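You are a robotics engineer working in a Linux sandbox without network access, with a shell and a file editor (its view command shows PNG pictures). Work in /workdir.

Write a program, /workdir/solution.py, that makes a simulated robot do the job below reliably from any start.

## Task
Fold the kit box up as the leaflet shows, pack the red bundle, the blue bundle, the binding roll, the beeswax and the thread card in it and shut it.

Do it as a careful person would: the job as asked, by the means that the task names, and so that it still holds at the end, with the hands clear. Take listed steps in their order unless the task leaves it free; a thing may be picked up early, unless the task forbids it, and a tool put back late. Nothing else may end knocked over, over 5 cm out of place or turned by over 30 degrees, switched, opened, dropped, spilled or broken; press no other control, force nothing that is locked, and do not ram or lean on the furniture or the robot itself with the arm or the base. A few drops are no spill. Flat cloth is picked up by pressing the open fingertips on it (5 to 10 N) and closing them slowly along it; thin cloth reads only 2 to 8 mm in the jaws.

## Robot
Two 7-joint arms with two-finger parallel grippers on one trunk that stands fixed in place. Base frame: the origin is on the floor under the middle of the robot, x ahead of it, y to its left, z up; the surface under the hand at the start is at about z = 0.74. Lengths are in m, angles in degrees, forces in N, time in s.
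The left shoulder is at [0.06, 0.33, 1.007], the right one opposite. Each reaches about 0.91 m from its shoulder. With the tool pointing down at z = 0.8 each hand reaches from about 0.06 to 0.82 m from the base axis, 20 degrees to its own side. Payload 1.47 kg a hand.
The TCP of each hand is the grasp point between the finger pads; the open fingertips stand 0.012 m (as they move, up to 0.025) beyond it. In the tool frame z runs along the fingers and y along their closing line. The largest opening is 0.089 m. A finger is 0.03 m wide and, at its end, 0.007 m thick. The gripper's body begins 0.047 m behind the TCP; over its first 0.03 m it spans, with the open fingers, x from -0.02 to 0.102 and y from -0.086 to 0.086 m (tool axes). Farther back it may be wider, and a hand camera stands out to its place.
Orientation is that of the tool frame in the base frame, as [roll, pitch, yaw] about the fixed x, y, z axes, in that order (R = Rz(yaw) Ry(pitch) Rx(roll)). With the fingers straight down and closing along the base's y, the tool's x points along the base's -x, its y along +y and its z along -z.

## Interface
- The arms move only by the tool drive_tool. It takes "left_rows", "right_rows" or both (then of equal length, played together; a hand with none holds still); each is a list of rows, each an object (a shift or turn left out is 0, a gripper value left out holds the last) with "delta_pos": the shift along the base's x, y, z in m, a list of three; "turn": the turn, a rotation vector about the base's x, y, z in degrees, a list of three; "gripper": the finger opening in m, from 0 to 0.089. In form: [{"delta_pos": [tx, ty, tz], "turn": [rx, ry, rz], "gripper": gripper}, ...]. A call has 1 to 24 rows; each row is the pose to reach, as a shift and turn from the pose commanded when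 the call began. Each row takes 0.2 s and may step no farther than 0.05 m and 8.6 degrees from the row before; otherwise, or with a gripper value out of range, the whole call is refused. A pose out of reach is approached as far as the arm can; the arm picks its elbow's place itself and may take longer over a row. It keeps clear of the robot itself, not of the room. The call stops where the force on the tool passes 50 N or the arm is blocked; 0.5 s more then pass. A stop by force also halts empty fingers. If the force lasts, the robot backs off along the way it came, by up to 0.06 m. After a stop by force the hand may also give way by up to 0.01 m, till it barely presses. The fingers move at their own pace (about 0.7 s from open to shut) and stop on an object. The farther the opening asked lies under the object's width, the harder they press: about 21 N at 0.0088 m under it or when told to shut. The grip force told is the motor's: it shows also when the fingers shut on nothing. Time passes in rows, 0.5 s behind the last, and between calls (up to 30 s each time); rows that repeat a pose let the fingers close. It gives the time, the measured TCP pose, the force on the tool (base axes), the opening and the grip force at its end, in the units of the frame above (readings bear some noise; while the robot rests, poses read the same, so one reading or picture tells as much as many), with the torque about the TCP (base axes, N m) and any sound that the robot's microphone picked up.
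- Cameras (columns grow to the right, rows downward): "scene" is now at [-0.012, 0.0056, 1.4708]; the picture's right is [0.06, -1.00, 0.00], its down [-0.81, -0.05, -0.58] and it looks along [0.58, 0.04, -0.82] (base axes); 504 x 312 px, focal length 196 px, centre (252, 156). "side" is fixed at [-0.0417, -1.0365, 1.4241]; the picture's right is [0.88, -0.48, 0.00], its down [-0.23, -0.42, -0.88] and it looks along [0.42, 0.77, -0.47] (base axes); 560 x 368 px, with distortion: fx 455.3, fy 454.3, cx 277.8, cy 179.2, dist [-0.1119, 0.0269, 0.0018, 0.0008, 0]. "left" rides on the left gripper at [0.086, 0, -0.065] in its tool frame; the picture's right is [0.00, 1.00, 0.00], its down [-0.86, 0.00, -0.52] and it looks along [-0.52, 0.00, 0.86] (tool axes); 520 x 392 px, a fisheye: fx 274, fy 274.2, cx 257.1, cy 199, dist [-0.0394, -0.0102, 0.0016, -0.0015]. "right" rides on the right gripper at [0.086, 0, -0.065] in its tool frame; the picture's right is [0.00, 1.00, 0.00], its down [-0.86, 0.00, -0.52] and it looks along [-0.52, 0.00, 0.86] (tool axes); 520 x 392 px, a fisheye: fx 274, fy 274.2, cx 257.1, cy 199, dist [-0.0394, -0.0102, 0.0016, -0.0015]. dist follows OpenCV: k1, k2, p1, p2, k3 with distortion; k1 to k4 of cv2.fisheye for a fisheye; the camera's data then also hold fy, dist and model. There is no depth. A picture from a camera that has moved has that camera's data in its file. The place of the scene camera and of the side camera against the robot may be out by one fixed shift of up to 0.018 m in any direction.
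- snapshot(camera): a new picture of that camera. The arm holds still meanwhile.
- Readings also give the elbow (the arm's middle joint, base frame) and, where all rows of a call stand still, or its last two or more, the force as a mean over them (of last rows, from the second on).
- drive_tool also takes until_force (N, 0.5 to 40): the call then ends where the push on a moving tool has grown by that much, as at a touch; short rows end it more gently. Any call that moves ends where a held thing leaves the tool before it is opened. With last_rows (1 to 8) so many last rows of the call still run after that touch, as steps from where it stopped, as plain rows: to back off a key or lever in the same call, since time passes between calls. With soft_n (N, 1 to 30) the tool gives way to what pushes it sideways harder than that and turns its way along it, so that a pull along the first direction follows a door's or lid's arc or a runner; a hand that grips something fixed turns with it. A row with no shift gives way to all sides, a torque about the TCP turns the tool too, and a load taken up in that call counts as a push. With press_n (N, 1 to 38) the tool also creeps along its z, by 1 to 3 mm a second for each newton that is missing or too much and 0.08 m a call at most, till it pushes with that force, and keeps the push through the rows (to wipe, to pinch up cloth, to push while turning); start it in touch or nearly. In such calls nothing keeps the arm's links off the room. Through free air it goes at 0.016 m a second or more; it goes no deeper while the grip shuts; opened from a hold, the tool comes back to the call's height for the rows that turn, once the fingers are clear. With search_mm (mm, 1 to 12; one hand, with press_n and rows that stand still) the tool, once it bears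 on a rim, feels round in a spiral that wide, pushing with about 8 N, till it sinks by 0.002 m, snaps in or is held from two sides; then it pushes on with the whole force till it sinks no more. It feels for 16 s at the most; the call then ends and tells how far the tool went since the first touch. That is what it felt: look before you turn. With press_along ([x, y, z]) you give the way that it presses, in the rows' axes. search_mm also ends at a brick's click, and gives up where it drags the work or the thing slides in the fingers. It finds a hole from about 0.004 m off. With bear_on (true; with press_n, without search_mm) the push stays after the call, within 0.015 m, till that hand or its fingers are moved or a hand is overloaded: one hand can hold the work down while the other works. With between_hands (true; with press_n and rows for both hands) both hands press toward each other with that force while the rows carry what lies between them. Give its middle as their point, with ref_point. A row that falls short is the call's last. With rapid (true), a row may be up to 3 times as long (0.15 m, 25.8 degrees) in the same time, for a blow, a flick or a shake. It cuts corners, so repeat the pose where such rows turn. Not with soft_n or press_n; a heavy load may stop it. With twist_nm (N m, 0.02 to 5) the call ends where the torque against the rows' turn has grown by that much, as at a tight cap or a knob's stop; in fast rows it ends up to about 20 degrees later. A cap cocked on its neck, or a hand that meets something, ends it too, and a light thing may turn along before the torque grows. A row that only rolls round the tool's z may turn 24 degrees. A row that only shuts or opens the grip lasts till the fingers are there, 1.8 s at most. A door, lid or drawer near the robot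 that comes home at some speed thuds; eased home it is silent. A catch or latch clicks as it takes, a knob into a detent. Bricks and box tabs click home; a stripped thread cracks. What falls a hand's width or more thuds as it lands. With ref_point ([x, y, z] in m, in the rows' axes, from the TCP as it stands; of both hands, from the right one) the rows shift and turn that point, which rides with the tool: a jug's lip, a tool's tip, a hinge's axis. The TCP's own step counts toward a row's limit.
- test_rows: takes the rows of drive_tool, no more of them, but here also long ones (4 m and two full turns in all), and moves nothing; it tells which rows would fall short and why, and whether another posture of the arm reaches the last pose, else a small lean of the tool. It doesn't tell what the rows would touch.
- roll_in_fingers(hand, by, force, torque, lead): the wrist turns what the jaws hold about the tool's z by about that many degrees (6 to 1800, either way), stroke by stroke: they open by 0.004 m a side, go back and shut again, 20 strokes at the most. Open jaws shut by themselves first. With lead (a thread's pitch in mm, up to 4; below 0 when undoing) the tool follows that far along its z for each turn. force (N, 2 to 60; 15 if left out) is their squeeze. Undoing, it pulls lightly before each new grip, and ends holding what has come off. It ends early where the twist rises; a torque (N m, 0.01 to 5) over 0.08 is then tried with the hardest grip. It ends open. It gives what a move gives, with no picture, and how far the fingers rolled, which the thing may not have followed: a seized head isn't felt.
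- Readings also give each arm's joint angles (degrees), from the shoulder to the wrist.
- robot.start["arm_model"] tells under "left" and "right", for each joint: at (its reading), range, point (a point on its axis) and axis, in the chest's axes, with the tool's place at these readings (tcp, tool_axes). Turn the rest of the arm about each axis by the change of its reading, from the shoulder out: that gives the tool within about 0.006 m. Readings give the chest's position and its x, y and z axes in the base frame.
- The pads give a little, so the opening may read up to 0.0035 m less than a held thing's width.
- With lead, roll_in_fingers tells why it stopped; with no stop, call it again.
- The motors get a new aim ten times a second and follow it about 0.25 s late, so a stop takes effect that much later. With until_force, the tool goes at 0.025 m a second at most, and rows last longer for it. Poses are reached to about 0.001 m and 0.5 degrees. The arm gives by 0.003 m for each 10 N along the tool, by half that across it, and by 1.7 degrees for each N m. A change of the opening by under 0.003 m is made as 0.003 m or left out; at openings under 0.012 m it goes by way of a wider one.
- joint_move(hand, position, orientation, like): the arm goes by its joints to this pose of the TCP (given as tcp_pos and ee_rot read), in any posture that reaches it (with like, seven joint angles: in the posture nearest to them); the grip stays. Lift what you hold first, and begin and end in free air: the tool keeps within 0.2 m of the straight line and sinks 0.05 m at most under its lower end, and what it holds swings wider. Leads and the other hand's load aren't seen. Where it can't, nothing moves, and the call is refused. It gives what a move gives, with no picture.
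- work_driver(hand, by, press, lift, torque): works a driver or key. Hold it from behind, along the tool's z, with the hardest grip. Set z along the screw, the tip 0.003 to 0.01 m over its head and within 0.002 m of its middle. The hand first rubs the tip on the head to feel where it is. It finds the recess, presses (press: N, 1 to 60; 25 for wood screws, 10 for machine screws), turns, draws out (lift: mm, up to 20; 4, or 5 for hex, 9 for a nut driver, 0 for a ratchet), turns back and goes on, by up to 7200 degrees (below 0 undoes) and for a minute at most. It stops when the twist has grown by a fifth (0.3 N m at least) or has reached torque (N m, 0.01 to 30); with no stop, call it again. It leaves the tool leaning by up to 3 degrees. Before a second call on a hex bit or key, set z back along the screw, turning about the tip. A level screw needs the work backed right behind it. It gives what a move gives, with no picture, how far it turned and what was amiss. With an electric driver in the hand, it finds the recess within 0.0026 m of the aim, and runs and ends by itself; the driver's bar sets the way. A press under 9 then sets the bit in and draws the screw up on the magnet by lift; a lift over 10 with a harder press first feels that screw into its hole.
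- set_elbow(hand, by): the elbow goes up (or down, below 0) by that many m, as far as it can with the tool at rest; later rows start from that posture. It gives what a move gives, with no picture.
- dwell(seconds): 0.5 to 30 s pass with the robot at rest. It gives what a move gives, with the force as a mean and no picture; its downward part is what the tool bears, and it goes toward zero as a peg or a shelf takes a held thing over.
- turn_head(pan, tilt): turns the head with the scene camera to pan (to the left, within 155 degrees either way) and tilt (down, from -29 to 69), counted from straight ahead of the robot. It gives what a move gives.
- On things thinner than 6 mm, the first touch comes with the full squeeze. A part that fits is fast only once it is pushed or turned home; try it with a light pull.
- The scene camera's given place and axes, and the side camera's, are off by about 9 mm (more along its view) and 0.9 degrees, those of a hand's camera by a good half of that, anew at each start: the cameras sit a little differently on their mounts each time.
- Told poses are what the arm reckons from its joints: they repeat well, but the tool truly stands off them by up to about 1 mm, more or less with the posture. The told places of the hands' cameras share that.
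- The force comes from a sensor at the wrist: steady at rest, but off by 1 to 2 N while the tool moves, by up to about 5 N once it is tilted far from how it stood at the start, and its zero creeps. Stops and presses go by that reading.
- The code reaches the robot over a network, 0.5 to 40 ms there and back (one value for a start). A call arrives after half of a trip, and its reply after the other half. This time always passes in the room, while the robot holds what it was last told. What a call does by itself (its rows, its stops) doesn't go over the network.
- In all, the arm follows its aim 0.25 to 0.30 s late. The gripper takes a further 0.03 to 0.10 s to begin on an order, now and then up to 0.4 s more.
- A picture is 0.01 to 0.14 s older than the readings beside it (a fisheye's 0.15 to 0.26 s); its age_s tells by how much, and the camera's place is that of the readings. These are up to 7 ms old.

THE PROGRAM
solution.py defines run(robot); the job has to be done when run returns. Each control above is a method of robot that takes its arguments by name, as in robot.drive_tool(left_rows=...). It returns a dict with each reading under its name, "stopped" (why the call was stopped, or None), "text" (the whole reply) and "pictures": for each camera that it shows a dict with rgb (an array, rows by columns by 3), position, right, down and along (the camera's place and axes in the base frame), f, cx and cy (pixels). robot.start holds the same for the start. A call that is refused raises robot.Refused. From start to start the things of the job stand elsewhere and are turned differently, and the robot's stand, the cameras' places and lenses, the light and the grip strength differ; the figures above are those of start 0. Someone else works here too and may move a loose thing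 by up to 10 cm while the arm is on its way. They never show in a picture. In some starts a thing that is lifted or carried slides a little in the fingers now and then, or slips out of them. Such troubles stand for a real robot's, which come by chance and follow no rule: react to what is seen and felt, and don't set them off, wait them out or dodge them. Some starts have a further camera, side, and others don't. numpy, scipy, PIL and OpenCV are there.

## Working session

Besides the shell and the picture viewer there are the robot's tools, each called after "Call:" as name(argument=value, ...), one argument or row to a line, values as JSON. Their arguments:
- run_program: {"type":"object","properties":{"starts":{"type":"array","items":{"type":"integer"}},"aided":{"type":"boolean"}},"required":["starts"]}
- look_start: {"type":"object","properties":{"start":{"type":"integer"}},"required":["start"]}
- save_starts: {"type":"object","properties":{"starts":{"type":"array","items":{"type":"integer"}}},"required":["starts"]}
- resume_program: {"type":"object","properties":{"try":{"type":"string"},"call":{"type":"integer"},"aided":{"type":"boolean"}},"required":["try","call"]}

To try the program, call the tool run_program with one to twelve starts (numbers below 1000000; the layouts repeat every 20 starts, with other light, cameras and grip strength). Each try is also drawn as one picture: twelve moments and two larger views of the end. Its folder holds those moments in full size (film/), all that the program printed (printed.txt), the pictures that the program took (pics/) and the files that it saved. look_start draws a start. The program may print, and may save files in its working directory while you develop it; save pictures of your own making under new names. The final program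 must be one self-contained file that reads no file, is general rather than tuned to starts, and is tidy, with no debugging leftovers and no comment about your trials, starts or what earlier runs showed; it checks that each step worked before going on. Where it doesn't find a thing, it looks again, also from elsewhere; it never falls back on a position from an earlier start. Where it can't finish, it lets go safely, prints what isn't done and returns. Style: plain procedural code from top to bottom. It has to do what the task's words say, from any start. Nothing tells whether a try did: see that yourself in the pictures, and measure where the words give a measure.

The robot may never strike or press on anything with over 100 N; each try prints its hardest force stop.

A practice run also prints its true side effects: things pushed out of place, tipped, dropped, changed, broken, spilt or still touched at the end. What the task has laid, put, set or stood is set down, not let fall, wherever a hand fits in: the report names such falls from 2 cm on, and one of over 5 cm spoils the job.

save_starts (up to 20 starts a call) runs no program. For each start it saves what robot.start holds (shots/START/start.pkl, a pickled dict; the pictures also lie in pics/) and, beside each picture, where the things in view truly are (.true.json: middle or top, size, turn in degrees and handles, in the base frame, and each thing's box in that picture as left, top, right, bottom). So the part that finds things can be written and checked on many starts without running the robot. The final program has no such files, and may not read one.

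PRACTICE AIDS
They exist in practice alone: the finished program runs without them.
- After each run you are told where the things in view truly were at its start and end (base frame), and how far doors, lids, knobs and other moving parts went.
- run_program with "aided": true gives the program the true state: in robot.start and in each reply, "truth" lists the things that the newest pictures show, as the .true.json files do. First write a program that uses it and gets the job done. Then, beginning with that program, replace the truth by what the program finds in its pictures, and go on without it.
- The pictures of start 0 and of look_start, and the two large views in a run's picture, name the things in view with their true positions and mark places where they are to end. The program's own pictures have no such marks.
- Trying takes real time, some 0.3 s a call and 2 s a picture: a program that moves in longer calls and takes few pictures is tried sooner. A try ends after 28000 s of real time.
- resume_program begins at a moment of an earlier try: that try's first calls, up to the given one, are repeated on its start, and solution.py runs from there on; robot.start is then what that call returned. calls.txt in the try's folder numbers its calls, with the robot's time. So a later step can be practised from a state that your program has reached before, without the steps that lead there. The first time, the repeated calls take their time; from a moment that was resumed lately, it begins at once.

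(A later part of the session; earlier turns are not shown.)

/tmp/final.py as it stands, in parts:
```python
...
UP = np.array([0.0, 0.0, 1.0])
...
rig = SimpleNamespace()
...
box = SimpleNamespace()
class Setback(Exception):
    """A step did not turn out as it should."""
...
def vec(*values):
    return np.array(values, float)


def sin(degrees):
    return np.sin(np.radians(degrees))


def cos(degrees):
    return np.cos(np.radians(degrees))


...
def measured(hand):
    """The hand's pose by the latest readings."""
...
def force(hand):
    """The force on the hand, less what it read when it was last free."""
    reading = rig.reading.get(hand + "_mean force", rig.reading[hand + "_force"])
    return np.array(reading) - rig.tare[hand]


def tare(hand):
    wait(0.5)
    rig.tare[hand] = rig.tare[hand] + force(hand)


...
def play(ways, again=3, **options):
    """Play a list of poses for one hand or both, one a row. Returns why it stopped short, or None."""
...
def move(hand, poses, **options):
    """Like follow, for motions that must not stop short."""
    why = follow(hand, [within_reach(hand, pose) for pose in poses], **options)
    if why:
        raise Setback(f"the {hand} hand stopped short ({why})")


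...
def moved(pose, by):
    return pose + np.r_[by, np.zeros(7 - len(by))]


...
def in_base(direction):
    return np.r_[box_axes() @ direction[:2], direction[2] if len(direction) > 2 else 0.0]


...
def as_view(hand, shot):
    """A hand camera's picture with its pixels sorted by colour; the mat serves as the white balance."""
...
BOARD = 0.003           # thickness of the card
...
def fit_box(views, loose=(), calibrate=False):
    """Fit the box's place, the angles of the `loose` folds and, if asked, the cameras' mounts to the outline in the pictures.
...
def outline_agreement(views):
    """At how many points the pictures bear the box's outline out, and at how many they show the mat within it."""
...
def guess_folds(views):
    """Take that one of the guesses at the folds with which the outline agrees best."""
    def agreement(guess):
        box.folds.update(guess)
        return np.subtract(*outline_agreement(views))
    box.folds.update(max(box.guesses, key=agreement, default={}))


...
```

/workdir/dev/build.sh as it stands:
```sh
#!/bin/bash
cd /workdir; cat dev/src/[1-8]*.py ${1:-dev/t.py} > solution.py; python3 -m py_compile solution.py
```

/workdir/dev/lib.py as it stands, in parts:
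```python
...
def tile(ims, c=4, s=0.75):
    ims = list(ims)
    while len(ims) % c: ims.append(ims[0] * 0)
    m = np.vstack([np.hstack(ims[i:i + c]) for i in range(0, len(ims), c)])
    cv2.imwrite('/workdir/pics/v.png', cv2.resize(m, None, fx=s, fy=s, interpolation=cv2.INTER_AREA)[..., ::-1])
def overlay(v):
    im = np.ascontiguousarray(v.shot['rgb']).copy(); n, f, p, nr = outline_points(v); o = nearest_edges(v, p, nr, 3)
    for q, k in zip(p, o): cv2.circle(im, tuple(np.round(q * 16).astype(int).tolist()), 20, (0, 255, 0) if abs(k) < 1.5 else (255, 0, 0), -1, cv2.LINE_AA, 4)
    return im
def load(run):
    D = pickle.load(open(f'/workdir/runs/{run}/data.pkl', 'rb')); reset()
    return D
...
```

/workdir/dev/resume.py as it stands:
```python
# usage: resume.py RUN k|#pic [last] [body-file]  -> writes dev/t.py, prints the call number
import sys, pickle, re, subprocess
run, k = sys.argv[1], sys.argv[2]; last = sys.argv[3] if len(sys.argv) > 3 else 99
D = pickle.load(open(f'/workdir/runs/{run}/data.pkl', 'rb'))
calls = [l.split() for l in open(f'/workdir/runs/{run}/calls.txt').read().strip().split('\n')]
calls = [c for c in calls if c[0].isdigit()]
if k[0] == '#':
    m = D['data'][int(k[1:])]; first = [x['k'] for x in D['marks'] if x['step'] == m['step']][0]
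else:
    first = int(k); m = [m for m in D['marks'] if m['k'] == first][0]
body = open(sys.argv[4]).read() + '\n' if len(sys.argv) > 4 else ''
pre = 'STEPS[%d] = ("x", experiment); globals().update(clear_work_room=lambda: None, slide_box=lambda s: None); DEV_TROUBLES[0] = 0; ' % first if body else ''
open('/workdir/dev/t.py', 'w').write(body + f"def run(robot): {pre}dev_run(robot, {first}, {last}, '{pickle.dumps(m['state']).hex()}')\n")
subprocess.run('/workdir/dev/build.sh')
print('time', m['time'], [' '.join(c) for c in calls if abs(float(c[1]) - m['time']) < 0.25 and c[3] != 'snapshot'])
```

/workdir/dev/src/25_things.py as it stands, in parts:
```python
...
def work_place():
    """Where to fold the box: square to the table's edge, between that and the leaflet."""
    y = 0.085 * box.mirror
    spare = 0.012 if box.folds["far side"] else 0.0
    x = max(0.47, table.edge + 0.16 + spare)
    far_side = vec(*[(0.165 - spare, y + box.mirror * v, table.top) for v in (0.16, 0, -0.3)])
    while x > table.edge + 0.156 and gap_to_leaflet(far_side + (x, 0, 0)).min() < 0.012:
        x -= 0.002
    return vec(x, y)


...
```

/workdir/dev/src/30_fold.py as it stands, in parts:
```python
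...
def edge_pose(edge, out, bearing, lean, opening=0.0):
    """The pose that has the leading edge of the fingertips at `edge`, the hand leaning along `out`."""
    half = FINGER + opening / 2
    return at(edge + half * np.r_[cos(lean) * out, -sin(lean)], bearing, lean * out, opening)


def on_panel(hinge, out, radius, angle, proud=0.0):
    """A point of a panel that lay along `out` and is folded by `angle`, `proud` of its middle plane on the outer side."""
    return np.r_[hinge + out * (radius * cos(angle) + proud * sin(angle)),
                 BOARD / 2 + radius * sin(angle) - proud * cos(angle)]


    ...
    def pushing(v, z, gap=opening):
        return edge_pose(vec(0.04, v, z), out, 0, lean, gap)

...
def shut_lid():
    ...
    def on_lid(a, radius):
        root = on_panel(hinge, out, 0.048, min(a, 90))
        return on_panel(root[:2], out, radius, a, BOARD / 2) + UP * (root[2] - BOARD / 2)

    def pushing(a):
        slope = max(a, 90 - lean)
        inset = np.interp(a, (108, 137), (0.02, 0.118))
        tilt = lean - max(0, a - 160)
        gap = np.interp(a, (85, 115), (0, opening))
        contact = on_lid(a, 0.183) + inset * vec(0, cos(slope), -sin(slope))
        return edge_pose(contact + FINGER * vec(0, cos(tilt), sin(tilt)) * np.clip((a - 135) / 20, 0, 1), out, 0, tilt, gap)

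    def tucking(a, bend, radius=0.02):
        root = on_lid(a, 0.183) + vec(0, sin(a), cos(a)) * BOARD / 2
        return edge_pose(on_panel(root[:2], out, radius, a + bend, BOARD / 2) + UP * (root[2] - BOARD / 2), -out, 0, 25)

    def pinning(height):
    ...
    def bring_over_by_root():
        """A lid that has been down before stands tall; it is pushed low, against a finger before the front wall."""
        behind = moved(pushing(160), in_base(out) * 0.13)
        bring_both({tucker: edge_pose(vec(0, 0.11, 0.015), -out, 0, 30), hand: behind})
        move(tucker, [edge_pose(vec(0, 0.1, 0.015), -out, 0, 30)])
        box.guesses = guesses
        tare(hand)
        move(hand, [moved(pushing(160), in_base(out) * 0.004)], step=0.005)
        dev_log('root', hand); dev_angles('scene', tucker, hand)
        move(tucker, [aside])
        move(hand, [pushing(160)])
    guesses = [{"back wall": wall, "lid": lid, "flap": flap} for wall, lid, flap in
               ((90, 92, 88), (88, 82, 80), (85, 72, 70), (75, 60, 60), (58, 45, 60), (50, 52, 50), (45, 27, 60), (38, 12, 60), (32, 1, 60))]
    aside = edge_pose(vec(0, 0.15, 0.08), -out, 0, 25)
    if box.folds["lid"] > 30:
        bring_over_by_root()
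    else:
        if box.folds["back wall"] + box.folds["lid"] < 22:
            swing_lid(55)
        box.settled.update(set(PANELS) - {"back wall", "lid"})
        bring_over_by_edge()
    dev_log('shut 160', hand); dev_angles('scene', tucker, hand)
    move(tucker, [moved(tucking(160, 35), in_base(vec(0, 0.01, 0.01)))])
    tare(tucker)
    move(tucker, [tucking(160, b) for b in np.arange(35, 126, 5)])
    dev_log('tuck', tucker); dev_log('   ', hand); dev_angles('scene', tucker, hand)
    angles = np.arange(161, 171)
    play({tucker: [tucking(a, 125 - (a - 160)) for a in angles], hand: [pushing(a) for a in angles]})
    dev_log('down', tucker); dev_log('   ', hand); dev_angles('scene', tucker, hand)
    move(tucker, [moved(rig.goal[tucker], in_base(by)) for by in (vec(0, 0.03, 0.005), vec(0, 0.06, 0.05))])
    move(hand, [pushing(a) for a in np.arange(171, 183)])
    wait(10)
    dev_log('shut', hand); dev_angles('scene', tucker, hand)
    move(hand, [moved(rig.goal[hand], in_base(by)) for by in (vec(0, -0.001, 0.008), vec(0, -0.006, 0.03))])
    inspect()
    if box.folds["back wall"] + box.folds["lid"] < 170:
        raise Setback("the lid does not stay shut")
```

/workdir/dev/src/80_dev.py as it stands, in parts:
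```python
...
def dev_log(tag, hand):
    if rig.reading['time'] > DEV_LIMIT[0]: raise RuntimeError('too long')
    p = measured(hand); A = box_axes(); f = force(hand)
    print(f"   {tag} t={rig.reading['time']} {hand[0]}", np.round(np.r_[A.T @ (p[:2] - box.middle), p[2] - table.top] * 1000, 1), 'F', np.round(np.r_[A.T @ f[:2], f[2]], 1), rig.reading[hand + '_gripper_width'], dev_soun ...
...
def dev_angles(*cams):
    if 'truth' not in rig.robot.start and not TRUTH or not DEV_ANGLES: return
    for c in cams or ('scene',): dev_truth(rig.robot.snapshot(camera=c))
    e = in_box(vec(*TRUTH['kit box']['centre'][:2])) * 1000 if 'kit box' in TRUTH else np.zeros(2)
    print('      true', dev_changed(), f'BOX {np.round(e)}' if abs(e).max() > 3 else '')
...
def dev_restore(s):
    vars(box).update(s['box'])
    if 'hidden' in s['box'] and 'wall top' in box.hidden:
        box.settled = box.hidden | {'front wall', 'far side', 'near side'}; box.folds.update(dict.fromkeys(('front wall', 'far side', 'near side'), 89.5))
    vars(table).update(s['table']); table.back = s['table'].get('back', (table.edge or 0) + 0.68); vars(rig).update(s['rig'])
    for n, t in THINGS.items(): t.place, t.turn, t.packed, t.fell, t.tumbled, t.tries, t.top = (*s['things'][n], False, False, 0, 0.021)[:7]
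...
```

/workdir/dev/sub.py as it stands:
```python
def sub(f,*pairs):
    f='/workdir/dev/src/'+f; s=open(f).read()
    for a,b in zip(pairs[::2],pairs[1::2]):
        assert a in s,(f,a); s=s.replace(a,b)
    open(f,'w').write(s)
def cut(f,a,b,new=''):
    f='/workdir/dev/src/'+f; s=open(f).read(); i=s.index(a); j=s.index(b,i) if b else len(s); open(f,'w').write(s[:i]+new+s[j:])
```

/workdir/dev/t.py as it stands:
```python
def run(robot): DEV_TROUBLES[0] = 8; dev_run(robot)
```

```bash
cd /workdir && python3 - <<'E'
exec(open('dev/sub.py').read())
sub('30_fold.py',
'''    def tucking(a, bend, radius=0.02):
        root = on_lid(a, 0.183) + vec(0, sin(a), cos(a)) * BOARD / 2
        return edge_pose(on_panel(root[:2], out, radius, a + bend, BOARD / 2) + UP * (root[2] - BOARD / 2), -out, 0, 25)
''','''    def tucking(a, flap_angle):
        root = on_lid(a, 0.183) + vec(0, sin(a), cos(a)) * BOARD / 2
        return edge_pose(on_panel(root[:2], out, 0.018, flap_angle, BOARD / 2) + UP * (root[2] - BOARD / 2), -out, 0, 25)
''',
'''        move(tucker, [aside])
        move(hand, [pushing(160)])
''','''        move(tucker, [aside])
        move(hand, [pushing(a) for a in np.arange(160, first + 1)])
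''',
'''               ((90, 92, 88), (88, 82, 80), (85, 72, 70), (75, 60, 60), (58, 45, 60), (50, 52, 50), (45, 27, 60), (38, 12, 60), (32, 1, 60))]
    aside = edge_pose(vec(0, 0.15, 0.08), -out, 0, 25)
''','''               ((90, 92, 88), (88, 82, 80), (88, 86, 25), (85, 72, 70), (75, 60, 60),
                (58, 45, 60), (50, 52, 50), (45, 27, 60), (38, 12, 60), (32, 1, 60))]
    aside = edge_pose(vec(0, 0.15, 0.08), -out, 0, 25)
    first = np.clip(round(box.folds["back wall"] + box.folds["lid"]), 160, 168)
''',
'''    move(tucker, [moved(tucking(160, 35), in_base(vec(0, 0.01, 0.01)))])
    tare(tucker)
    move(tucker, [tucking(160, b) for b in np.arange(35, 126, 5)])
    dev_log('tuck', tucker); dev_log('   ', hand); dev_angles('scene', tucker, hand)
    angles = np.arange(161, 171)
    play({tucker: [tucking(a, 125 - (a - 160)) for a in angles], hand: [pushing(a) for a in angles]})
''','''    rig.goal[tucker] = measured(tucker)
    move(tucker, [moved(tucking(first, 195), in_base(vec(0, 0.01, 0.01)))])
    tare(tucker)
    move(tucker, [tucking(first, flap_angle) for flap_angle in np.arange(195, 286, 5)])
    dev_log('tuck', tucker); dev_log('   ', hand); dev_angles('scene', tucker, hand)
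    if force(tucker) @ in_base(-out) < 2:
        raise Setback("the finger missed the flap")
    angles = np.arange(first + 1, 174)
    play({tucker: [tucking(a, 285) for a in angles], hand: [pushing(a) for a in angles]})
''',
'''np.arange(171, 183)])''','''np.arange(174, 183)])''',
'''    if box.folds["back wall"] + box.folds["lid"] < 170:
''','''    if box.folds["back wall"] + box.folds["lid"] < 173 or box.folds["flap"] < 75:
''')
E
for s in 200 201 202 208 209 212 214 216 217 218 219; do tail -2 runs/066_start$s/log.txt | head -1 | grep -o "bw=[^{]*" | tr '\n' ' '; done; echo
sed -n '/^1 the far/,/^3 /p' runs/066_start200/log.txt | grep -v "spot#\|true" | sed -E "s/ +/ /g; s/'//g" | cut -c1-130 | head -48
```

```text
bw=85(87) l=91(93)  bw=86(87) l=90(92)  bw=84(87) l=92(92)  bw=86(87) l=87(93)  bw=86(87) l=91(93)  bw=88(88) l=86(94)  bw=87(87) l=90(93)  bw=86(87) l=87(93)  bw=85(87) l=98(93)  bw=87(88) l=87(93)  bw=88(87) l=89(93)  
1 the far side t=29.2 real=54
 gripped t=47.5 l [126.7 273.2 5.3] F [-0. -0.1 -0.3] 0.0479 
 set t=59.2 l [ 94.7 330.9 2.5] F [0.1 0. 1. ] 0.0479 
 gripped t=78.0 r [ 217.4 -241.4 4.8] F [-0.4 -0.2 -0.4] 0.0476 
 set t=87.8 r [ 299.3 -410.7 1.4] F [-0.2 0.3 0.1] 0.0476 
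 fit#13 106/0 0.47px at [0.439 0.137] -25.6 err [-1.3 -1. ] 0.4 
 fit#15 259/0 0.25px at [0.468 0.078] -2.9 err [-0.7 -0.6] 0.1 
 fit#17 251/0 0.26px at [0.468 0.079] -2.9 err [-0.9 -0.4] 0.1 
 fit#19 261/0 0.25px at [0.473 0.085] -0.3 err [-0.4 -0.9] 0.7 
 fit#21 242/0 0.50px at [0.472 0.086] -0.4 err [-1.1 -0.2] 0.6 
 preload t=152.0 l [148.5 -4.8 0.1] F [ 7.1 -1. 6.3] 0.0 
 preload t=153.2 l [147.3 -4.3 0.2] F [14.9 -2.6 2.4] 0.0 
 lifted t=155.4 l [107.8 -4.6 13. ] F [-0.2 -0.3 0.2] 0.0 
the far side: the finger slipped off the far side
 at [<lambda>:1585, fold_side:1206, fold_up:1195, pry_up:1162] 155.4
 !! 162.1 stopped in row 3 (right hand): the held thing left the tool; the commanded pose is now the measured []
 fit#25 348/0 0.26px at [0.472 0.085] 0.2 err [ 0.5 -1. ] 0.2 fs=41(0) 
 fit#29 729/0 0.26px at [0.471 0.086] 0.4 err [-0.4 -0.2] 0.4 
 fit#31 219/1 0.75px at [0.47 0.086] 0.4 err [-0.8 -0.2] 0.4 
 preload t=215.9 l [149. -4.5 0.1] F [ 6.4 -0.7 6.8] 0.0 
 preload t=217.1 l [147.9 -3.9 0.1] F [14.8 -2.7 2.8] 0.0 
 lifted t=219.3 l [138.4 -1.9 18.5] F [15.2 -0.2 0.4] 0.0 
 pried t=221.7 l [114.6 -2.5 43.6] F [8.1 2.1 5.8] 0.0 
 overfolded t=238.8 l [62.3 -4.8 18.9] F [0.1 0.1 0.1] 0.0 
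 fit#35 723/0 0.27px at [0.469 0.086] 1.4 err [-0.2 -1.1] 0.4 fs=34(31) 
 fit#37 232/0 0.78px at [0.469 0.086] 1.5 err [-0. -1.] 0.5 
 overfolded t=288.1 l [64.8 -3.9 25.9] F [3.3 2.4 9.1] 0.0 
 fit#41 695/0 0.49px at [0.468 0.085] 1.6 err [ 0.3 -0.4] -0.4 fs=86(84) ffe=-6(-6) fbe=-7(-6) {far front ear: -5.7, far back ear:
2 the near side t=303.3 real=570
 fit#43 197/0 1.03px at [0.468 0.084] 1.5 err [ 0.2 -0.7] -0.5 
 preload t=329.3 r [-143.9 6. -0.1] F [-4.4 -0.3 6.5] 0.0 
 preload t=330.5 r [-143.2 6. -0.2] F [-12.7 -1.5 9.8] 0.0 
 preload t=331.7 r [-139.9 5.1 -0.2] F [-12.3 -0.2 2.8] 0.0 
 preload t=332.8 r [-137.7 5.1 -0.2] F [-14.2 -1.3 3.7] 0.0 
 preload t=334.0 r [-137.4 5.1 -0.2] F [-16.4 -2.3 4.6] 0.0 
 lifted t=336.2 r [-123.3 4.2 23. ] F [ 0.2 0.4 -0. ] 0.0 
the near side: the finger slipped off the near side
 at [<lambda>:1586, fold_side:1206, fold_up:1195, pry_up:1162] 336.2
 !! 339.3 stopped in row 3 (left hand): the held thing left the tool; the commanded pose is now the measured o []
 fit#47 388/0 0.26px at [0.475 0.086] 3.0 err [-0. -1.2] -0.0 fs=86(84) ffe=-6(-6) fbe=-7(-6) 
 fit#51 649/3 0.50px at [0.475 0.086] 3.0 err [ 0.2 -0.7] 0.0 fs=86(84) ffe=-6(-6) fbe=-7(-6) 
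 fit#53 238/0 0.49px at [0.475 0.086] 3.2 err [ 0.1 -1.1] 0.2 
 !! 388.1 stopped in row 2 (left hand): the held thing left the tool; the commanded pose is now the measured o []
 fit#55 271/0 0.26px at [0.471 0.086] 0.1 err [ 0.1 -1.4] 0.1 fs=86(84) ffe=-7(-6) fbe=-8(-6) 
 fit#57 195/0 0.80px at [0.471 0.086] -0.3 err [-0.2 -1.4] -0.3 
 preload t=413.7 r [-144.1 4.6 -0.2] F [-4.6 -1.6 6.6] 0.0 
 preload t=414.8 r [-143.2 4.7 -0.2] F [-13.1 -4.8 10.6] 0.0 
 preload t=416.0 r [-140.7 4.8 -0.2] F [-12.8 -1.5 3.2] 0.0 
```

```bash
cd /workdir && sed -n '/^1 the far/,/^2 /p' runs/066_start216/log.txt | grep -v "spot#\|true" | sed -E "s/ +/ /g; s/'//g" | cut -c1-130 | head -22; echo ...;  sed -n '/^6 the far/,/^7 /p' runs/066_start216/log.txt | grep -v "spot#" | sed -E "s/ +/ /g; s/'//g" | cut -c1-150 | head -22; python3 - <<'E'
import pickle
D=pickle.load(open('/workdir/runs/066_start216/data.pkl','rb'))
print([(m['k'],m['time']) for m in D['marks']])
s=D['marks'][6]['state']; print(s['table'], s['box']['middle'], s['box']['turn'])
print([(i,d['time']) for i,d in enumerate(D['data']) if any(t['name']=='kit box leaflet' for t in d['truth'] or [])][:40])
E
```

```text
1 the far side t=33.4 real=57
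 gripped t=48.5 l [142.5 291.6 4.7] F [-0.1 -0. -0.2] 0.0481 
 set t=58.7 l [151.4 328.2 1. ] F [ 0.1 -0.3 0.6] 0.0481 
 fit#12 213/0 0.50px at [0.351 0.048] 5.3 err [ 0.6 -1.9] -0.7 
 !! 79.6 stopped in row 2 (right hand): the held thing left the tool; the commanded pose is now the measured []
 fit#14 249/0 0.50px at [0.399 0.093] -0.5 err [ 0.7 -1.3] -0.5 
 fit#16 250/0 0.77px at [0.398 0.093] -0.6 err [ 0.1 -0.9] -0.6 
 preload t=105.0 l [146.7 -5. 0.3] F [4.5 0.7 9.3] 0.0 
 preload t=106.2 l [145.3 -5. 0.3] F [13.9 -1.5 4.4] 0.0 
 !! 107.2 stopped in row 3 (right hand): the force on the tool passed its limit at 50 N (the readings are from []
 preload t=107.2 l [144.7 -3.8 0.2] F [16. -1.4 2.4] 0.0 
 lifted t=109.3 l [97. -4.5 21.2] F [0.1 0.1 0.1] 0.0 
the far side: the finger slipped off the far side
 at [<lambda>:1585, fold_side:1206, fold_up:1195, pry_up:1162] 109.3
 fit#20 394/0 0.50px at [0.393 0.095] 0.1 err [ 0.8 -1.2] -0.9 fs=15(0) 
 fit#24 710/0 0.51px at [0.392 0.095] 0.2 err [ 0.2 -1. ] -0.8 fs=5(0) 
 fit#26 244/0 0.55px at [0.392 0.095] 0.4 err [-0.3 -1.4] -0.6 
 !! 157.8 stopped in row 6 (left hand): the held thing left the tool; the commanded pose is now the measured o []
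 !! 159.7 stopped in row 2 (left hand): the held thing left the tool; the commanded pose is now the measured o []
 fit#28 277/0 0.26px at [0.414 0.084] -0.3 err [ 1.4 -2.1] -0.3 fs=-2(0) 
 fit#30 275/0 0.50px at [0.413 0.084] -0.2 err [ 0.3 -1.6] -0.2 
 preload t=183.3 l [147.3 -3.8 0.2] F [5.1 0.3 8. ] 0.0 
...
6 the far wing t=533.6 real=1129
 !! LEAFLET 541.4 [0.679, -0.078, 0.873] [0.684, -0.079, 0.873]
 fit#65 252/0 1.00px at [0.41 0.074] 0.5 err [ 1.8 -1.5] -0.5 
 preload t=556.4 r [ 133.9 -239.8 0.2] F [ 5.5 -0.3 9.2] 0.0 
 preload t=557.6 r [ 132.8 -239.9 -0.2] F [13.9 1. 4.4] 0.0 
 preload t=558.7 r [ 132.1 -240.1 0.2] F [16.3 1.1 1.3] 0.0 
 lifted t=560.9 r [ 126.6 -241.9 13.9] F [15. -0.6 -0.8] 0.0 
 pried t=563.2 r [ 107.4 -241.5 35.6] F [ 8.8 -2.4 6.6] 0.0 
 overfolded t=580.3 r [ 66.6 -239.5 15.4] F [ 1.9 -0. 4.4] 0.0 
 true {far wing: 146.7} 
 fit#69 761/0 0.50px at [0.411 0.074] -0.4 err [ 1.6 -0.9] -0.4 fw=89(87) {far wing: 86.9}
7 the near wing t=594.8 real=1250
[(0, 0.0), (1, 33.4), (2, 222.4), (3, 292.4), (4, 371.2), (5, 434.8), (6, 533.6), (7, 594.8), (8, 659.8), (9, 719.5), (10, 788.9), (11, 825.1), (12, 855.0), (13, 889.4), (14, 921.3), (15, 952.9), (16, 967.3), (-1, 1163.9)]
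{'top': np.float64(0.7397984626692184), 'edge': np.float64(0.24000000000000013), 'leaflet': namespace(place=array([ 0.67644121, -0.0833678 ]), turn=-2.0), 'back': np.float64(0.9280000000000007), 'right': np.float64(-0.6519999999999997), 'left': np.float64(0.7160000000000015)} [0.41007813 0.07387402] 0.13254991375862468
[(0, 4.9), (1, 4.9), (2, 11.5), (3, 11.5), (15, 90.0), (16, 90.0), (17, 127.8), (18, 127.8), (19, 131.6), (20, 131.6), (29, 168.4), (30, 168.4), (64, 541.4), (65, 541.4), (70, 602.2), (71, 602.2), (112, 1105.0), (113, 1105.0), (114, 1108.1), (115, 1108.1)]
```

```bash
cd /workdir && python3 - <<'E'
exec(open('dev/sub.py').read())
sub('30_fold.py', 'box.folds["lid"] < 173 or', 'box.folds["lid"] < 170 or')
sub('25_things.py', 'spare = 0.012 if box.folds["far side"] else 0.0', 'spare = 0.012 if box.folds["far side"] > 70 else 0.0')
E
python3 dev/resume.py 066_start205 16; grep -n "107[0-9]\.[0-9] s" runs/066_start205/calls.txt | tail -8
```

```text
time 956.5 ['628 956.5 s dwell']
705:705 1072.8 s dwell
706:706 1072.8 s snapshot
707:707 1072.8 s snapshot
708:708 1074.8 s drive_tool
709:709 1075.9 s dwell
710:710 1075.9 s snapshot
711:711 1075.9 s snapshot
712:712 1077.9 s drive_tool
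```

Call:
resume_program(
  try="066_start205",
  call=628,
  aided=true,
)

```text
start 205: the program ran to its end; ended at 1075 s after 80 calls; force stops 0; side effects: none; picture: runs/067_start205/film.png
truly, at the start (base frame, m): kit box middle [0.594, 0.081, 0.741], turned 177.0 degrees; red bundle middle [0.464, 0.498, 0.749], turned 72.0 degrees; kit box inside top [0.594, 0.079, 0.743], turned 177.0 degrees; blue bundle middle [0.49, 0.363, 0.749], turned 59.0 degrees; binding roll middle [0.677, -0.331, 0.75], turned -136.0 degrees; beeswax middle [0.854, -0.22, 0.749], turned 29.0 degrees; thread card middle [0.431, -0.249, 0.748], turned 107.0 degrees; kit box right front ear middle [0.486, 0.21, 0.741], turned to -0.0 degrees (shut 90.0, open 0.0); kit box front wall middle [0.601, 0.201, 0.741], turned to -0.0 degrees (shut 90.0, open 0.0); kit box wall top middle [0.603, 0.229, 0.741], turned to -0.0 degrees (shut 90.0, open 0.0); kit box right side middle [0.478, 0.088, 0.741], turned to 0.0 degrees (shut 90.0, open 0.0); kit box inner wall middle [0.604, 0.256, 0.741], turned to 0.0 degrees (shut 90.0, open 0.0); kit box right lid wing middle [0.474, -0.152, 0.741], turned to 0.0 degrees (shut 90.0, open 0.0); kit box left front ear middle [0.716, 0.196, 0.741], turned to -0.0 degrees (shut 90.0, open 0.0); kit box right back ear middle [0.472, -0.032, 0.741], turned to 0.0 degrees (shut 90.0, open 0.0); kit box lid middle [0.58, -0.155, 0.741], turned to 0.0 degrees (shut 90.0, open 0.0)
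truly, at the end (base frame, m): kit box middle [0.543, 0.08, 0.741], turned -178.0 degrees; red bundle middle [0.59, 0.036, 0.752], turned -88.0 degrees; kit box inside top [0.543, 0.078, 0.743], turned -178.0 degrees; blue bundle middle [0.511, 0.075, 0.752], turned 1.0 degrees; binding roll middle [0.505, 0.018, 0.753], turned -45.0 degrees; beeswax middle [0.587, 0.128, 0.752], turned 1.0 degrees; thread card middle [0.504, 0.131, 0.751], turned -179.0 degrees; kit box lid middle [0.543, 0.073, 0.789], turned to 92.8 degrees (shut 90.0, open 0.0); kit box wall top middle [0.541, 0.173, 0.79], turned to 87.0 degrees (shut 90.0, open 0.0); kit box left lid wing middle [0.631, 0.078, 0.77], turned to 87.7 degrees (shut 90.0, open 0.0); kit box left side middle [0.635, 0.082, 0.766], turned to 89.2 degrees (shut 90.0, open 0.0); kit box lid flap middle [0.541, 0.165, 0.769], turned to 86.8 degrees (shut 90.0, open 0.0); kit box left front ear middle [0.603, 0.175, 0.766], turned to 89.6 degrees (shut 90.0, open 0.0); kit box left back ear middle [0.61, -0.012, 0.766], turned to 89.4 degrees (shut 90.0, open 0.0); kit box inner wall middle [0.541, 0.169, 0.766], turned to 92.2 degrees (shut 90.0, open 0.0); kit box front wall middle [0.54, 0.177, 0.766], turned to 89.4 degrees (shut 90.0, open 0.0)
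truly, parts that move: kit box right front ear turns from 90 (shut) to 0 (open) degrees: -0 at the start, -13 to 156 on the way, 89.6 at the end; kit box front wall turns from 90 (shut) to 0 (open) degrees: -0 at the start, -0 to 91.2 on the way, 89.4 at the end; kit box wall top turns from 90 (shut) to 0 (open) degrees: -0 at the start, -0.1 to 88.7 on the way, 87 at the end; kit box right side turns from 90 (shut) to 0 (open) degrees: 0 at the start, 0 to 140.7 on the way, 89.2 at the end; kit box inner wall turns from 90 (shut) to 0 (open) degrees: 0 at the start, 0 to 125.3 on the way, 92.2 at the end; kit box right lid wing turns from 90 (shut) to 0 (open) degrees: 0 at the start, 0 to 149 on the way, 88.1 at the end; kit box left front ear turns from 90 (shut) to 0 (open) degrees: -0 at the start, -10.3 to 152 on the way, 89.6 at the end; kit box right back ear turns from 90 (shut) to 0 (open) degrees: 0 at the start, -13 to 153.7 on the way, 89.4 at the end
```

```bash
cd /workdir && sed -n '/pinned/,$p' runs/067*/log.txt | grep -v "spot#" | sed -E "s/ +/ /g; s/'//g" | cut -c1-170 | head -30
```

```text
 pinned t=1021.2 l [ 1.8 93.4 50.7] F [-3.8 1.8 11.7] 0.0 
 shut t=1031.9 r [ -0.6 -84.5 72.2] F [-0.6 -0.5 2.4] 0.07 
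 true {lid: 44.7, front wall: 90.5, back wall: 90.5, far back ear: 90.0} 
 shut 160 t=1035.8 r [ -0.3 -64.7 53.7] F [0.4 0. 2.2] 0.07 
 true {lid: 65.2, front wall: 89.4} BOX [1. 7.]
 tuck t=1042.1 l [ 1.7 82.8 91.7] F [0. 7.3 2.4] 0.0 
 t=1042.1 r [ 0.8 -68.8 52.7] F [-0.6 -5.5 0.1] 0.0708 
 true {flap: 100.5, lid: 73.7, back wall: 85.0} 
 down t=1045.2 l [ 1. 90.7 52.3] F [0.3 4.8 2.4] 0.0 
 t=1045.2 r [ 0.4 -67.3 46.6] F [-0.9 -5. 1.1] 0.0708 
 true {flap: 93.5, lid: 84.9, back wall: 86.6} 
 shut t=1059.2 r [ -0.1 -65.4 41.8] F [-0.5 0.3 2.8] 0.07 
 true {lid: 92.8, far wing: 87.7} BOX [0. 3.]
 fit#11 930/33 0.78px at [0.545 0.08 ] 1.2 err [1.5 0.4] -0.8 bw=85(87) l=88(93) {flap: 86.8}
end 1075.2 real=278
```

```bash
cd /workdir && python3 - <<'E'
exec(open('dev/sub.py').read())
sub('30_fold.py', 'out, 0.018, flap_angle', 'out, 0.02, flap_angle', 'np.arange(195, 286, 5)', 'np.arange(195, 301, 5)', 'tucking(a, 285)', 'tucking(a, 300)')
E
python3 dev/resume.py 066_start205 16
```

```text
time 956.5 ['628 956.5 s dwell']
```

Call:
resume_program(
  try="066_start205",
  call=628,
  aided=true,
)

```text
start 205: the program ran to its end; ended at 1075 s after 80 calls; force stops 0; side effects: none; picture: runs/068_start205/film.png
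truly, at the start (base frame, m): kit box middle [0.594, 0.081, 0.741], turned 177.0 degrees; red bundle middle [0.464, 0.498, 0.749], turned 72.0 degrees; kit box inside top [0.594, 0.079, 0.743], turned 177.0 degrees; blue bundle middle [0.49, 0.363, 0.749], turned 59.0 degrees; binding roll middle [0.677, -0.331, 0.75], turned -136.0 degrees; beeswax middle [0.854, -0.22, 0.749], turned 29.0 degrees; thread card middle [0.431, -0.249, 0.748], turned 107.0 degrees; kit box right front ear middle [0.486, 0.21, 0.741], turned to -0.0 degrees (shut 90.0, open 0.0); kit box front wall middle [0.601, 0.201, 0.741], turned to -0.0 degrees (shut 90.0, open 0.0); kit box wall top middle [0.603, 0.229, 0.741], turned to -0.0 degrees (shut 90.0, open 0.0); kit box right side middle [0.478, 0.088, 0.741], turned to 0.0 degrees (shut 90.0, open 0.0); kit box inner wall middle [0.604, 0.256, 0.741], turned to 0.0 degrees (shut 90.0, open 0.0); kit box right lid wing middle [0.474, -0.152, 0.741], turned to 0.0 degrees (shut 90.0, open 0.0); kit box left front ear middle [0.716, 0.196, 0.741], turned to -0.0 degrees (shut 90.0, open 0.0); kit box right back ear middle [0.472, -0.032, 0.741], turned to 0.0 degrees (shut 90.0, open 0.0); kit box lid middle [0.58, -0.155, 0.741], turned to 0.0 degrees (shut 90.0, open 0.0)
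truly, at the end (base frame, m): kit box middle [0.545, 0.078, 0.741], turned -178.0 degrees; red bundle middle [0.592, 0.034, 0.752], turned -88.0 degrees; kit box inside top [0.545, 0.076, 0.743], turned -178.0 degrees; blue bundle middle [0.515, 0.072, 0.752], turned 2.0 degrees; binding roll middle [0.508, 0.016, 0.753], turned -45.0 degrees; beeswax middle [0.589, 0.127, 0.752], turned 1.0 degrees; thread card middle [0.506, 0.129, 0.751], turned -179.0 degrees; kit box lid middle [0.545, 0.071, 0.791], turned to 91.6 degrees (shut 90.0, open 0.0); kit box wall top middle [0.542, 0.172, 0.79], turned to 87.0 degrees (shut 90.0, open 0.0); kit box left lid wing middle [0.633, 0.078, 0.772], turned to 87.6 degrees (shut 90.0, open 0.0); kit box left side middle [0.637, 0.081, 0.766], turned to 89.1 degrees (shut 90.0, open 0.0); kit box lid flap middle [0.542, 0.163, 0.773], turned to 87.9 degrees (shut 90.0, open 0.0); kit box left back ear middle [0.613, -0.013, 0.766], turned to 89.4 degrees (shut 90.0, open 0.0); kit box inner wall middle [0.542, 0.168, 0.766], turned to 92.2 degrees (shut 90.0, open 0.0); kit box front wall middle [0.542, 0.175, 0.766], turned to 89.4 degrees (shut 90.0, open 0.0); kit box back wall middle [0.548, -0.02, 0.766], turned to 87.5 degrees (shut 90.0, open 0.0)
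truly, parts that move: kit box right front ear turns from 90 (shut) to 0 (open) degrees: -0 at the start, -0 to 89.6 on the way, 89.6 at the end; kit box front wall turns from 90 (shut) to 0 (open) degrees: -0 at the start, -0 to 90.5 on the way, 89.4 at the end; kit box wall top turns from 90 (shut) to 0 (open) degrees: -0 at the start, -0 to 87.1 on the way, 87 at the end; kit box right side turns from 90 (shut) to 0 (open) degrees: 0 at the start, 0 to 89.1 on the way, 89.1 at the end; kit box inner wall turns from 90 (shut) to 0 (open) degrees: 0 at the start, 0 to 92.2 on the way, 92.2 at the end; kit box right lid wing turns from 90 (shut) to 0 (open) degrees: 0 at the start, 0 to 88.2 on the way, 88.2 at the end; kit box left front ear turns from 90 (shut) to 0 (open) degrees: -0 at the start, -0 to 90.3 on the way, 89.6 at the end; kit box right back ear turns from 90 (shut) to 0 (open) degrees: 0 at the start, 0 to 90 on the way, 89.4 at the end
```

```bash
cd /workdir && sed -n '/shut 160/,$p' runs/068*/log.txt | grep -v "spot#" | sed -E "s/ +/ /g; s/'//g" | cut -c1-170 | head -30
python3 - <<'E'
import pickle, subprocess
D=pickle.load(open('/workdir/runs/066_start205/data.pkl','rb'))
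s=D['data'][101]['state']; print(D['data'][101]['time'], D['data'][102]['time'], {k:round(float(v)) for k,v in s['box']['folds'].items()}, s['box']['headroom'])
E
grep -E "^7(1[2-9]|2[0-9]) " runs/066_start205/calls.txt | tr '\n' ';'
```

```text
 shut 160 t=1034.1 r [ 0. -65. 54.3] F [ 1. -0.4 2.2] 0.0704 
 true {lid: 65.0, front wall: 89.4, far wing: 87.1} BOX [0. 6.]
 tuck t=1041.0 l [ 1.6 76.9 91.3] F [1.2 7.1 0.9] 0.0 
 t=1041.0 r [ 1. -69. 53.] F [-1. -6.6 0.8] 0.0716 
 true {flap: 121.0, lid: 73.0, back wall: 84.9} 
 down t=1044.1 l [ 1.2 84.6 52.5] F [0. 4.4 3.5] 0.0 
 t=1044.1 r [ 1.5 -66.5 47.8] F [-1.2 -4.6 2. ] 0.0712 
 true {flap: 118.1, lid: 83.5, back wall: 86.5} 
 !! 1045.2 stopped in row 3 (right hand): the held thing left the tool; the commanded pose is now the measured []
 shut t=1058.8 r [ 1.1 -65.1 42.9] F [ 0.3 -0.5 1.3] 0.0704 
 true {flap: 87.9, lid: 91.6} 
 fit#11 1067/7 0.73px at [0.546 0.078] 1.9 err [ 1.4 -0.2] -0.1 bw=86(88) l=90(92) 
end 1074.6 real=264
1089.2 1089.2 {'floor': 0, 'front wall': 90, 'wall top': 90, 'inner wall': 90, 'back wall': 81, 'lid': 86, 'flap': 80, 'far side': 90, 'far front ear': 90, 'far back ear': 90, 'far wing': 87, 'near side': 90, 'near front ear': 90, 'near back ear': 90, 'near wing': 88} 0.13042423645749177
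712 1077.9 s drive_tool;713 1080.0 s drive_tool;714 1082.8 s drive_tool;715 1083.5 s drive_tool;716 1086.7 s drive_tool;717 1087.4 s drive_tool;718 1088.1 s drive_tool;719 1089.2 s dwell;720 1089.2 s snapshot;721 1089.3 s snapshot;722 1091.2 s drive_tool;723 1092.3 s dwell;724 1092.3 s snapshot;725 1092.4 s snapshot;726 1098.0 s drive_tool;727 1099.7 s drive_tool;728 1100.5 s drive_tool;729 1101.5 s dwell;
```

```bash
cd /workdir && python3 - <<'E'
exec(open('dev/sub.py').read())
sub('30_fold.py', 'np.arange(195, 301, 5)', 'np.arange(195, 296, 5)', 'tucking(a, 300)', 'tucking(a, 295)')
E
python3 dev/resume.py 066_start205 '#101'
```

```text
time 1089.2 ['719 1089.2 s dwell']
```

Call:
resume_program(
  try="066_start205",
  call=719,
  aided=true,
)

```text
start 205: the program ran to its end; ended at 1255 s after 135 calls; force stops 0; side effects: none; picture: runs/069_start205/film.png
truly, at the start (base frame, m): kit box middle [0.594, 0.081, 0.741], turned 177.0 degrees; red bundle middle [0.464, 0.498, 0.749], turned 72.0 degrees; kit box inside top [0.594, 0.079, 0.743], turned 177.0 degrees; blue bundle middle [0.49, 0.363, 0.749], turned 59.0 degrees; binding roll middle [0.677, -0.331, 0.75], turned -136.0 degrees; beeswax middle [0.854, -0.22, 0.749], turned 29.0 degrees; thread card middle [0.431, -0.249, 0.748], turned 107.0 degrees; kit box right front ear middle [0.486, 0.21, 0.741], turned to -0.0 degrees (shut 90.0, open 0.0); kit box front wall middle [0.601, 0.201, 0.741], turned to -0.0 degrees (shut 90.0, open 0.0); kit box wall top middle [0.603, 0.229, 0.741], turned to -0.0 degrees (shut 90.0, open 0.0); kit box right side middle [0.478, 0.088, 0.741], turned to 0.0 degrees (shut 90.0, open 0.0); kit box inner wall middle [0.604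, 0.256, 0.741], turned to 0.0 degrees (shut 90.0, open 0.0); kit box right lid wing middle [0.474, -0.152, 0.741], turned to 0.0 degrees (shut 90.0, open 0.0); kit box left front ear middle [0.716, 0.196, 0.741], turned to -0.0 degrees (shut 90.0, open 0.0); kit box right back ear middle [0.472, -0.032, 0.741], turned to 0.0 degrees (shut 90.0, open 0.0); kit box lid middle [0.58, -0.155, 0.741], turned to 0.0 degrees (shut 90.0, open 0.0)
truly, at the end (base frame, m): kit box middle [0.544, 0.085, 0.741], turned -179.0 degrees; red bundle middle [0.591, 0.041, 0.752], turned -88.0 degrees; kit box inside top [0.544, 0.084, 0.743], turned -179.0 degrees; blue bundle middle [0.514, 0.079, 0.752], turned 1.0 degrees; binding roll middle [0.506, 0.024, 0.753], turned -45.0 degrees; beeswax middle [0.588, 0.133, 0.752], turned 1.0 degrees; thread card middle [0.505, 0.137, 0.751], turned -180.0 degrees; kit box lid middle [0.544, 0.078, 0.789], turned to 92.7 degrees (shut 90.0, open 0.0); kit box left lid wing middle [0.632, 0.084, 0.771], turned to 87.7 degrees (shut 90.0, open 0.0); kit box left side middle [0.636, 0.088, 0.766], turned to 89.2 degrees (shut 90.0, open 0.0); kit box wall top middle [0.541, 0.179, 0.79], turned to 87.0 degrees (shut 90.0, open 0.0); kit box lid flap middle [0.542, 0.171, 0.77], turned to 86.9 degrees (shut 90.0, open 0.0); kit box left front ear middle [0.604, 0.18, 0.766], turned to 89.6 degrees (shut 90.0, open 0.0); kit box left back ear middle [0.611, -0.006, 0.766], turned to 89.4 degrees (shut 90.0, open 0.0); kit box inner wall middle [0.542, 0.175, 0.766], turned to 92.2 degrees (shut 90.0, open 0.0); kit box front wall middle [0.541, 0.182, 0.766], turned to 89.4 degrees (shut 90.0, open 0.0)
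truly, parts that move: kit box right front ear turns from 90 (shut) to 0 (open) degrees: -0 at the start, -0 to -0 on the way, -0 at the end; kit box front wall turns from 90 (shut) to 0 (open) degrees: -0 at the start, -0 to 90.5 on the way, 89.4 at the end; kit box wall top turns from 90 (shut) to 0 (open) degrees: -0 at the start, -0 to 87.1 on the way, 87 at the end; kit box right side turns from 90 (shut) to 0 (open) degrees: 0 at the start, 0 to 89.2 on the way, 89.2 at the end; kit box inner wall turns from 90 (shut) to 0 (open) degrees: 0 at the start, 0 to 92.2 on the way, 92.2 at the end; kit box right lid wing turns from 90 (shut) to 0 (open) degrees: 0 at the start, 0 to 88.2 on the way, 88.1 at the end; kit box left front ear turns from 90 (shut) to 0 (open) degrees: -0 at the start, -0 to 90.3 on the way, 89.6 at the end; kit box right back ear turns from 90 (shut) to 0 (open) degrees: 0 at the start, 0 to 90 on the way, 89.5 at the end
```

```bash
cd /workdir && cat runs/069*/log.txt | grep -v "spot#" | sed -E "s/ +/ /g; s/'//g" | cut -c1-170 | head -40
```

```text
16 shutting the lid t=1089.2 real=0
 root t=1103.3 r [ -0.3 -68.9 52.2] F [-0.3 -1.1 0.2] 0.07 
 true {front wall: 89.4, inner wall: 92.1, wall top: 87.0, back wall: 86.2, flap: 87.8, far front ear: 89.6, lid: 81.5, far back ear: 89.3, near back ear: 89.3, far wing:
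 shut 160 t=1106.6 r [ 0.1 -64.6 48.5] F [-0.2 0. -0.1] 0.07 
 true BOX [-1. 6.]
 tuck t=1114.0 l [ 1.6 87.1 69.6] F [0.6 7.3 2. ] 0.0 
 t=1114.0 r [ 1. -68.8 48.5] F [-0.5 -5.7 0.5] 0.0712 
 true {flap: 95.6} 
 down t=1115.8 l [ 1.6 88.9 52.1] F [-1.3 6.1 5.4] 0.0 
 t=1115.8 r [ 1.1 -68.5 45.3] F [-0.5 -5.2 0. ] 0.0708 
 true {lid: 85.9} BOX [ 1. -3.]
 !! 1116.8 stopped in row 3 (right hand): the held thing left the tool; the commanded pose is now the measured []
 shut t=1131.1 r [ 0.8 -64.9 42.1] F [-1.2 0.1 2.9] 0.0704 
 true {back wall: 87.4, flap: 86.9, lid: 92.7} 
 fit#3 403/139 1.21px at [0.545 0.086] 1.2 err [0.9 0.8] 0.2 bw=84(87) l=83(93) {near wing: 88.1, near side: 89.2, far side: 89.2}
 fit#3 397/148 1.19px at [0.545 0.086] 1.2 err [0.9 0.9] 0.2 bw=84(87) l=83(93) 
shutting the lid: the box is lost from sight
 at [shut_lid:1448, inspect:1052, recognise_box:1042] 1144.0
 fit#7 351/5 0.41px at [0.545 0.085] 1.1 err [ 0.7 -0.2] 0.1 bw=90(87) l=85(93) 
 fit#11 448/122 1.07px at [0.545 0.086] 1.3 err [0.9 0.9] 0.3 bw=84(87) l=87(93) 
 fit#11 447/121 1.09px at [0.545 0.086] 1.3 err [0.9 0.8] 0.3 bw=84(87) l=87(93) 
shutting the lid: the box is lost from sight
 at [take_stock:1065, inspect:1052, recognise_box:1042] 1171.3
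 fit#15 351/4 0.50px at [0.545 0.085] 1.2 err [ 0.6 -0.2] 0.2 bw=90(87) l=85(93) 
 fit#19 361/181 1.29px at [0.545 0.086] 1.1 err [1.2 0.6] 0.1 bw=84(87) l=74(93) 
 fit#19 358/183 1.26px at [0.545 0.086] 1.1 err [1.2 0.6] 0.1 bw=84(87) l=75(93) 
shutting the lid: the box is lost from sight
 at [take_stock:1065, inspect:1052, recognise_box:1042] 1198.6
 fit#23 339/2 0.48px at [0.545 0.085] 1.2 err [ 0.6 -0.3] 0.2 bw=90(87) l=85(93) 
 fit#27 416/143 1.21px at [0.545 0.086] 1.2 err [0.9 0.9] 0.2 bw=84(87) l=83(93) 
 fit#27 419/144 1.22px at [0.545 0.086] 1.2 err [0.9 0.9] 0.2 bw=84(87) l=83(93) 
shutting the lid: the box is lost from sight
 at [take_stock:1065, inspect:1052, recognise_box:1042] 1227.1
 fit#31 342/5 0.48px at [0.545 0.085] 1.2 err [ 0.5 -0.4] 0.2 bw=90(87) l=85(93) 
 fit#35 400/141 1.12px at [0.545 0.086] 1.2 err [0.9 0.6] 0.2 bw=85(87) l=84(93) 
 fit#35 389/148 1.19px at [0.545 0.086] 1.2 err [1.1 0.5] 0.2 bw=85(87) l=82(93) 
shutting the lid: the box is lost from sight
 at [take_stock:1065, inspect:1052, recognise_box:1042] 1254.6
Traceback (most recent call last):
 File "solution.py", line 1692, in dev_run
```

```bash
cd /workdir && cat dev/lib.py; cat > /tmp/a.py <<'E'
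import sys; sys.path.insert(0,'/workdir/dev')
exec(open('/workdir/dev/lib.py').read())
D=pickle.load(open('/workdir/runs/069_start205/data.pkl','rb'))
dev_restore(D['data'][3]['state'])
views=[as_view(d['hand'],d['view']) for d in D['data'][:4]]
print(box.middle)
for g in box.guesses:
    box.folds.update(g); print(g, outline_agreement(views), [tuple(map(int,outline_agreement([v]))) for v in views])
E
python3 /tmp/a.py
```

```text
import glob, pickle, time, sys
exec(''.join(open(f).read() for f in sorted(glob.glob('/workdir/dev/src/[1-8]*.py'))), globals())
def reset():
    rig.holding = None
    rig.balance = {h: (np.zeros(2), 110.) for h in HANDS}; rig.mount = {h: np.zeros(6) for h in HANDS}; table.top = 0.74
    box.middle, box.turn, box.mirror, box.folds = vec(0.5, 0), 0., 1, dict.fromkeys(PANELS, 0.); box.hidden = set(); box.guesses = []
PAL = np.array([(0,0,0),(90,90,90),(60,90,140),(190,150,100),(255,255,255),(255,0,0),(0,200,255),(200,255,0),(255,130,0),(160,0,255)], np.uint8)
def tile(ims, c=4, s=0.75):
    ims = list(ims)
    while len(ims) % c: ims.append(ims[0] * 0)
    m = np.vstack([np.hstack(ims[i:i + c]) for i in range(0, len(ims), c)])
    cv2.imwrite('/workdir/pics/v.png', cv2.resize(m, None, fx=s, fy=s, interpolation=cv2.INTER_AREA)[..., ::-1])
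def overlay(v):
    im = np.ascontiguousarray(v.shot['rgb']).copy(); n, f, p, nr = outline_points(v); o = nearest_edges(v, p, nr, 3)
    for q, k in zip(p, o): cv2.circle(im, tuple(np.round(q * 16).astype(int).tolist()), 20, (0, 255, 0) if abs(k) < 1.5 else (255, 0, 0), -1, cv2.LINE_AA, 4)
    return im
def load(run):
    D = pickle.load(open(f'/workdir/runs/{run}/data.pkl', 'rb')); reset()
    return D
def view_at(D, k, true=False):
    d = D['data'][k]; dev_restore(copy.deepcopy(d['state'])); return as_view(d['hand'], d['view'])
def true_folds(D, *ks):
    out = {}
    for d in D['data'][:max(ks) + 1]:
        for t in d['truth'] or []:
            if 'now' in t and t['name'].startswith('kit'): out[dev_name(t['name'])] = t['now']
    return out
[0.5441 0.0831]
{'back wall': 90, 'lid': 92, 'flap': 88} (np.int64(368), np.int64(68)) [(133, 0), (51, 14), (114, 2), (70, 52)]
{'back wall': 88, 'lid': 82, 'flap': 80} (np.int64(336), np.int64(201)) [(149, 60), (62, 14), (102, 75), (23, 52)]
{'back wall': 88, 'lid': 86, 'flap': 25} (np.int64(361), np.int64(137)) [(153, 18), (68, 14), (115, 40), (25, 65)]
{'back wall': 85, 'lid': 72, 'flap': 70} (np.int64(248), np.int64(274)) [(154, 107), (40, 26), (38, 78), (16, 63)]
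{'back wall': 75, 'lid': 60, 'flap': 60} (np.int64(44), np.int64(374)) [(7, 143), (20, 35), (9, 125), (8, 71)]
{'back wall': 58, 'lid': 45, 'flap': 60} (np.int64(58), np.int64(396)) [(0, 141), (1, 49), (49, 130), (8, 76)]
{'back wall': 50, 'lid': 52, 'flap': 50} (np.int64(75), np.int64(334)) [(1, 141), (0, 59), (62, 36), (12, 98)]
{'back wall': 45, 'lid': 27, 'flap': 60} (np.int64(172), np.int64(240)) [(59, 47), (17, 70), (88, 31), (8, 92)]
{'back wall': 38, 'lid': 12, 'flap': 60} (np.int64(207), np.int64(367)) [(59, 47), (0, 124), (89, 29), (59, 167)]
{'back wall': 32, 'lid': 1, 'flap': 60} (np.int64(259), np.int64(297)) [(59, 47), (43, 86), (88, 29), (69, 135)]
```

```bash
cd /workdir && cat >> /tmp/a.py <<'E'
guess_folds(views); print(box.folds['flap'])
ims=[overlay(v) for v in views]
print(fit_box(views,['back wall','lid']), box.folds['back wall'], box.folds['lid'], outline_agreement(views), box.middle)
box.folds.update({'back wall':87.4,'lid':92.7}); box.middle=vec(0.5445,0.0855); box.turn=1.2
print([tuple(map(int,outline_agreement([v]))) for v in views])
tile(ims+[overlay(v) for v in views],4,0.62)
E
python3 /tmp/a.py | tail -3
```

```text
88
False 90.0 92.0 (np.int64(368), np.int64(68)) [0.5441 0.0831]
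[(148, 0), (96, 6), (116, 2), (89, 2)]
```

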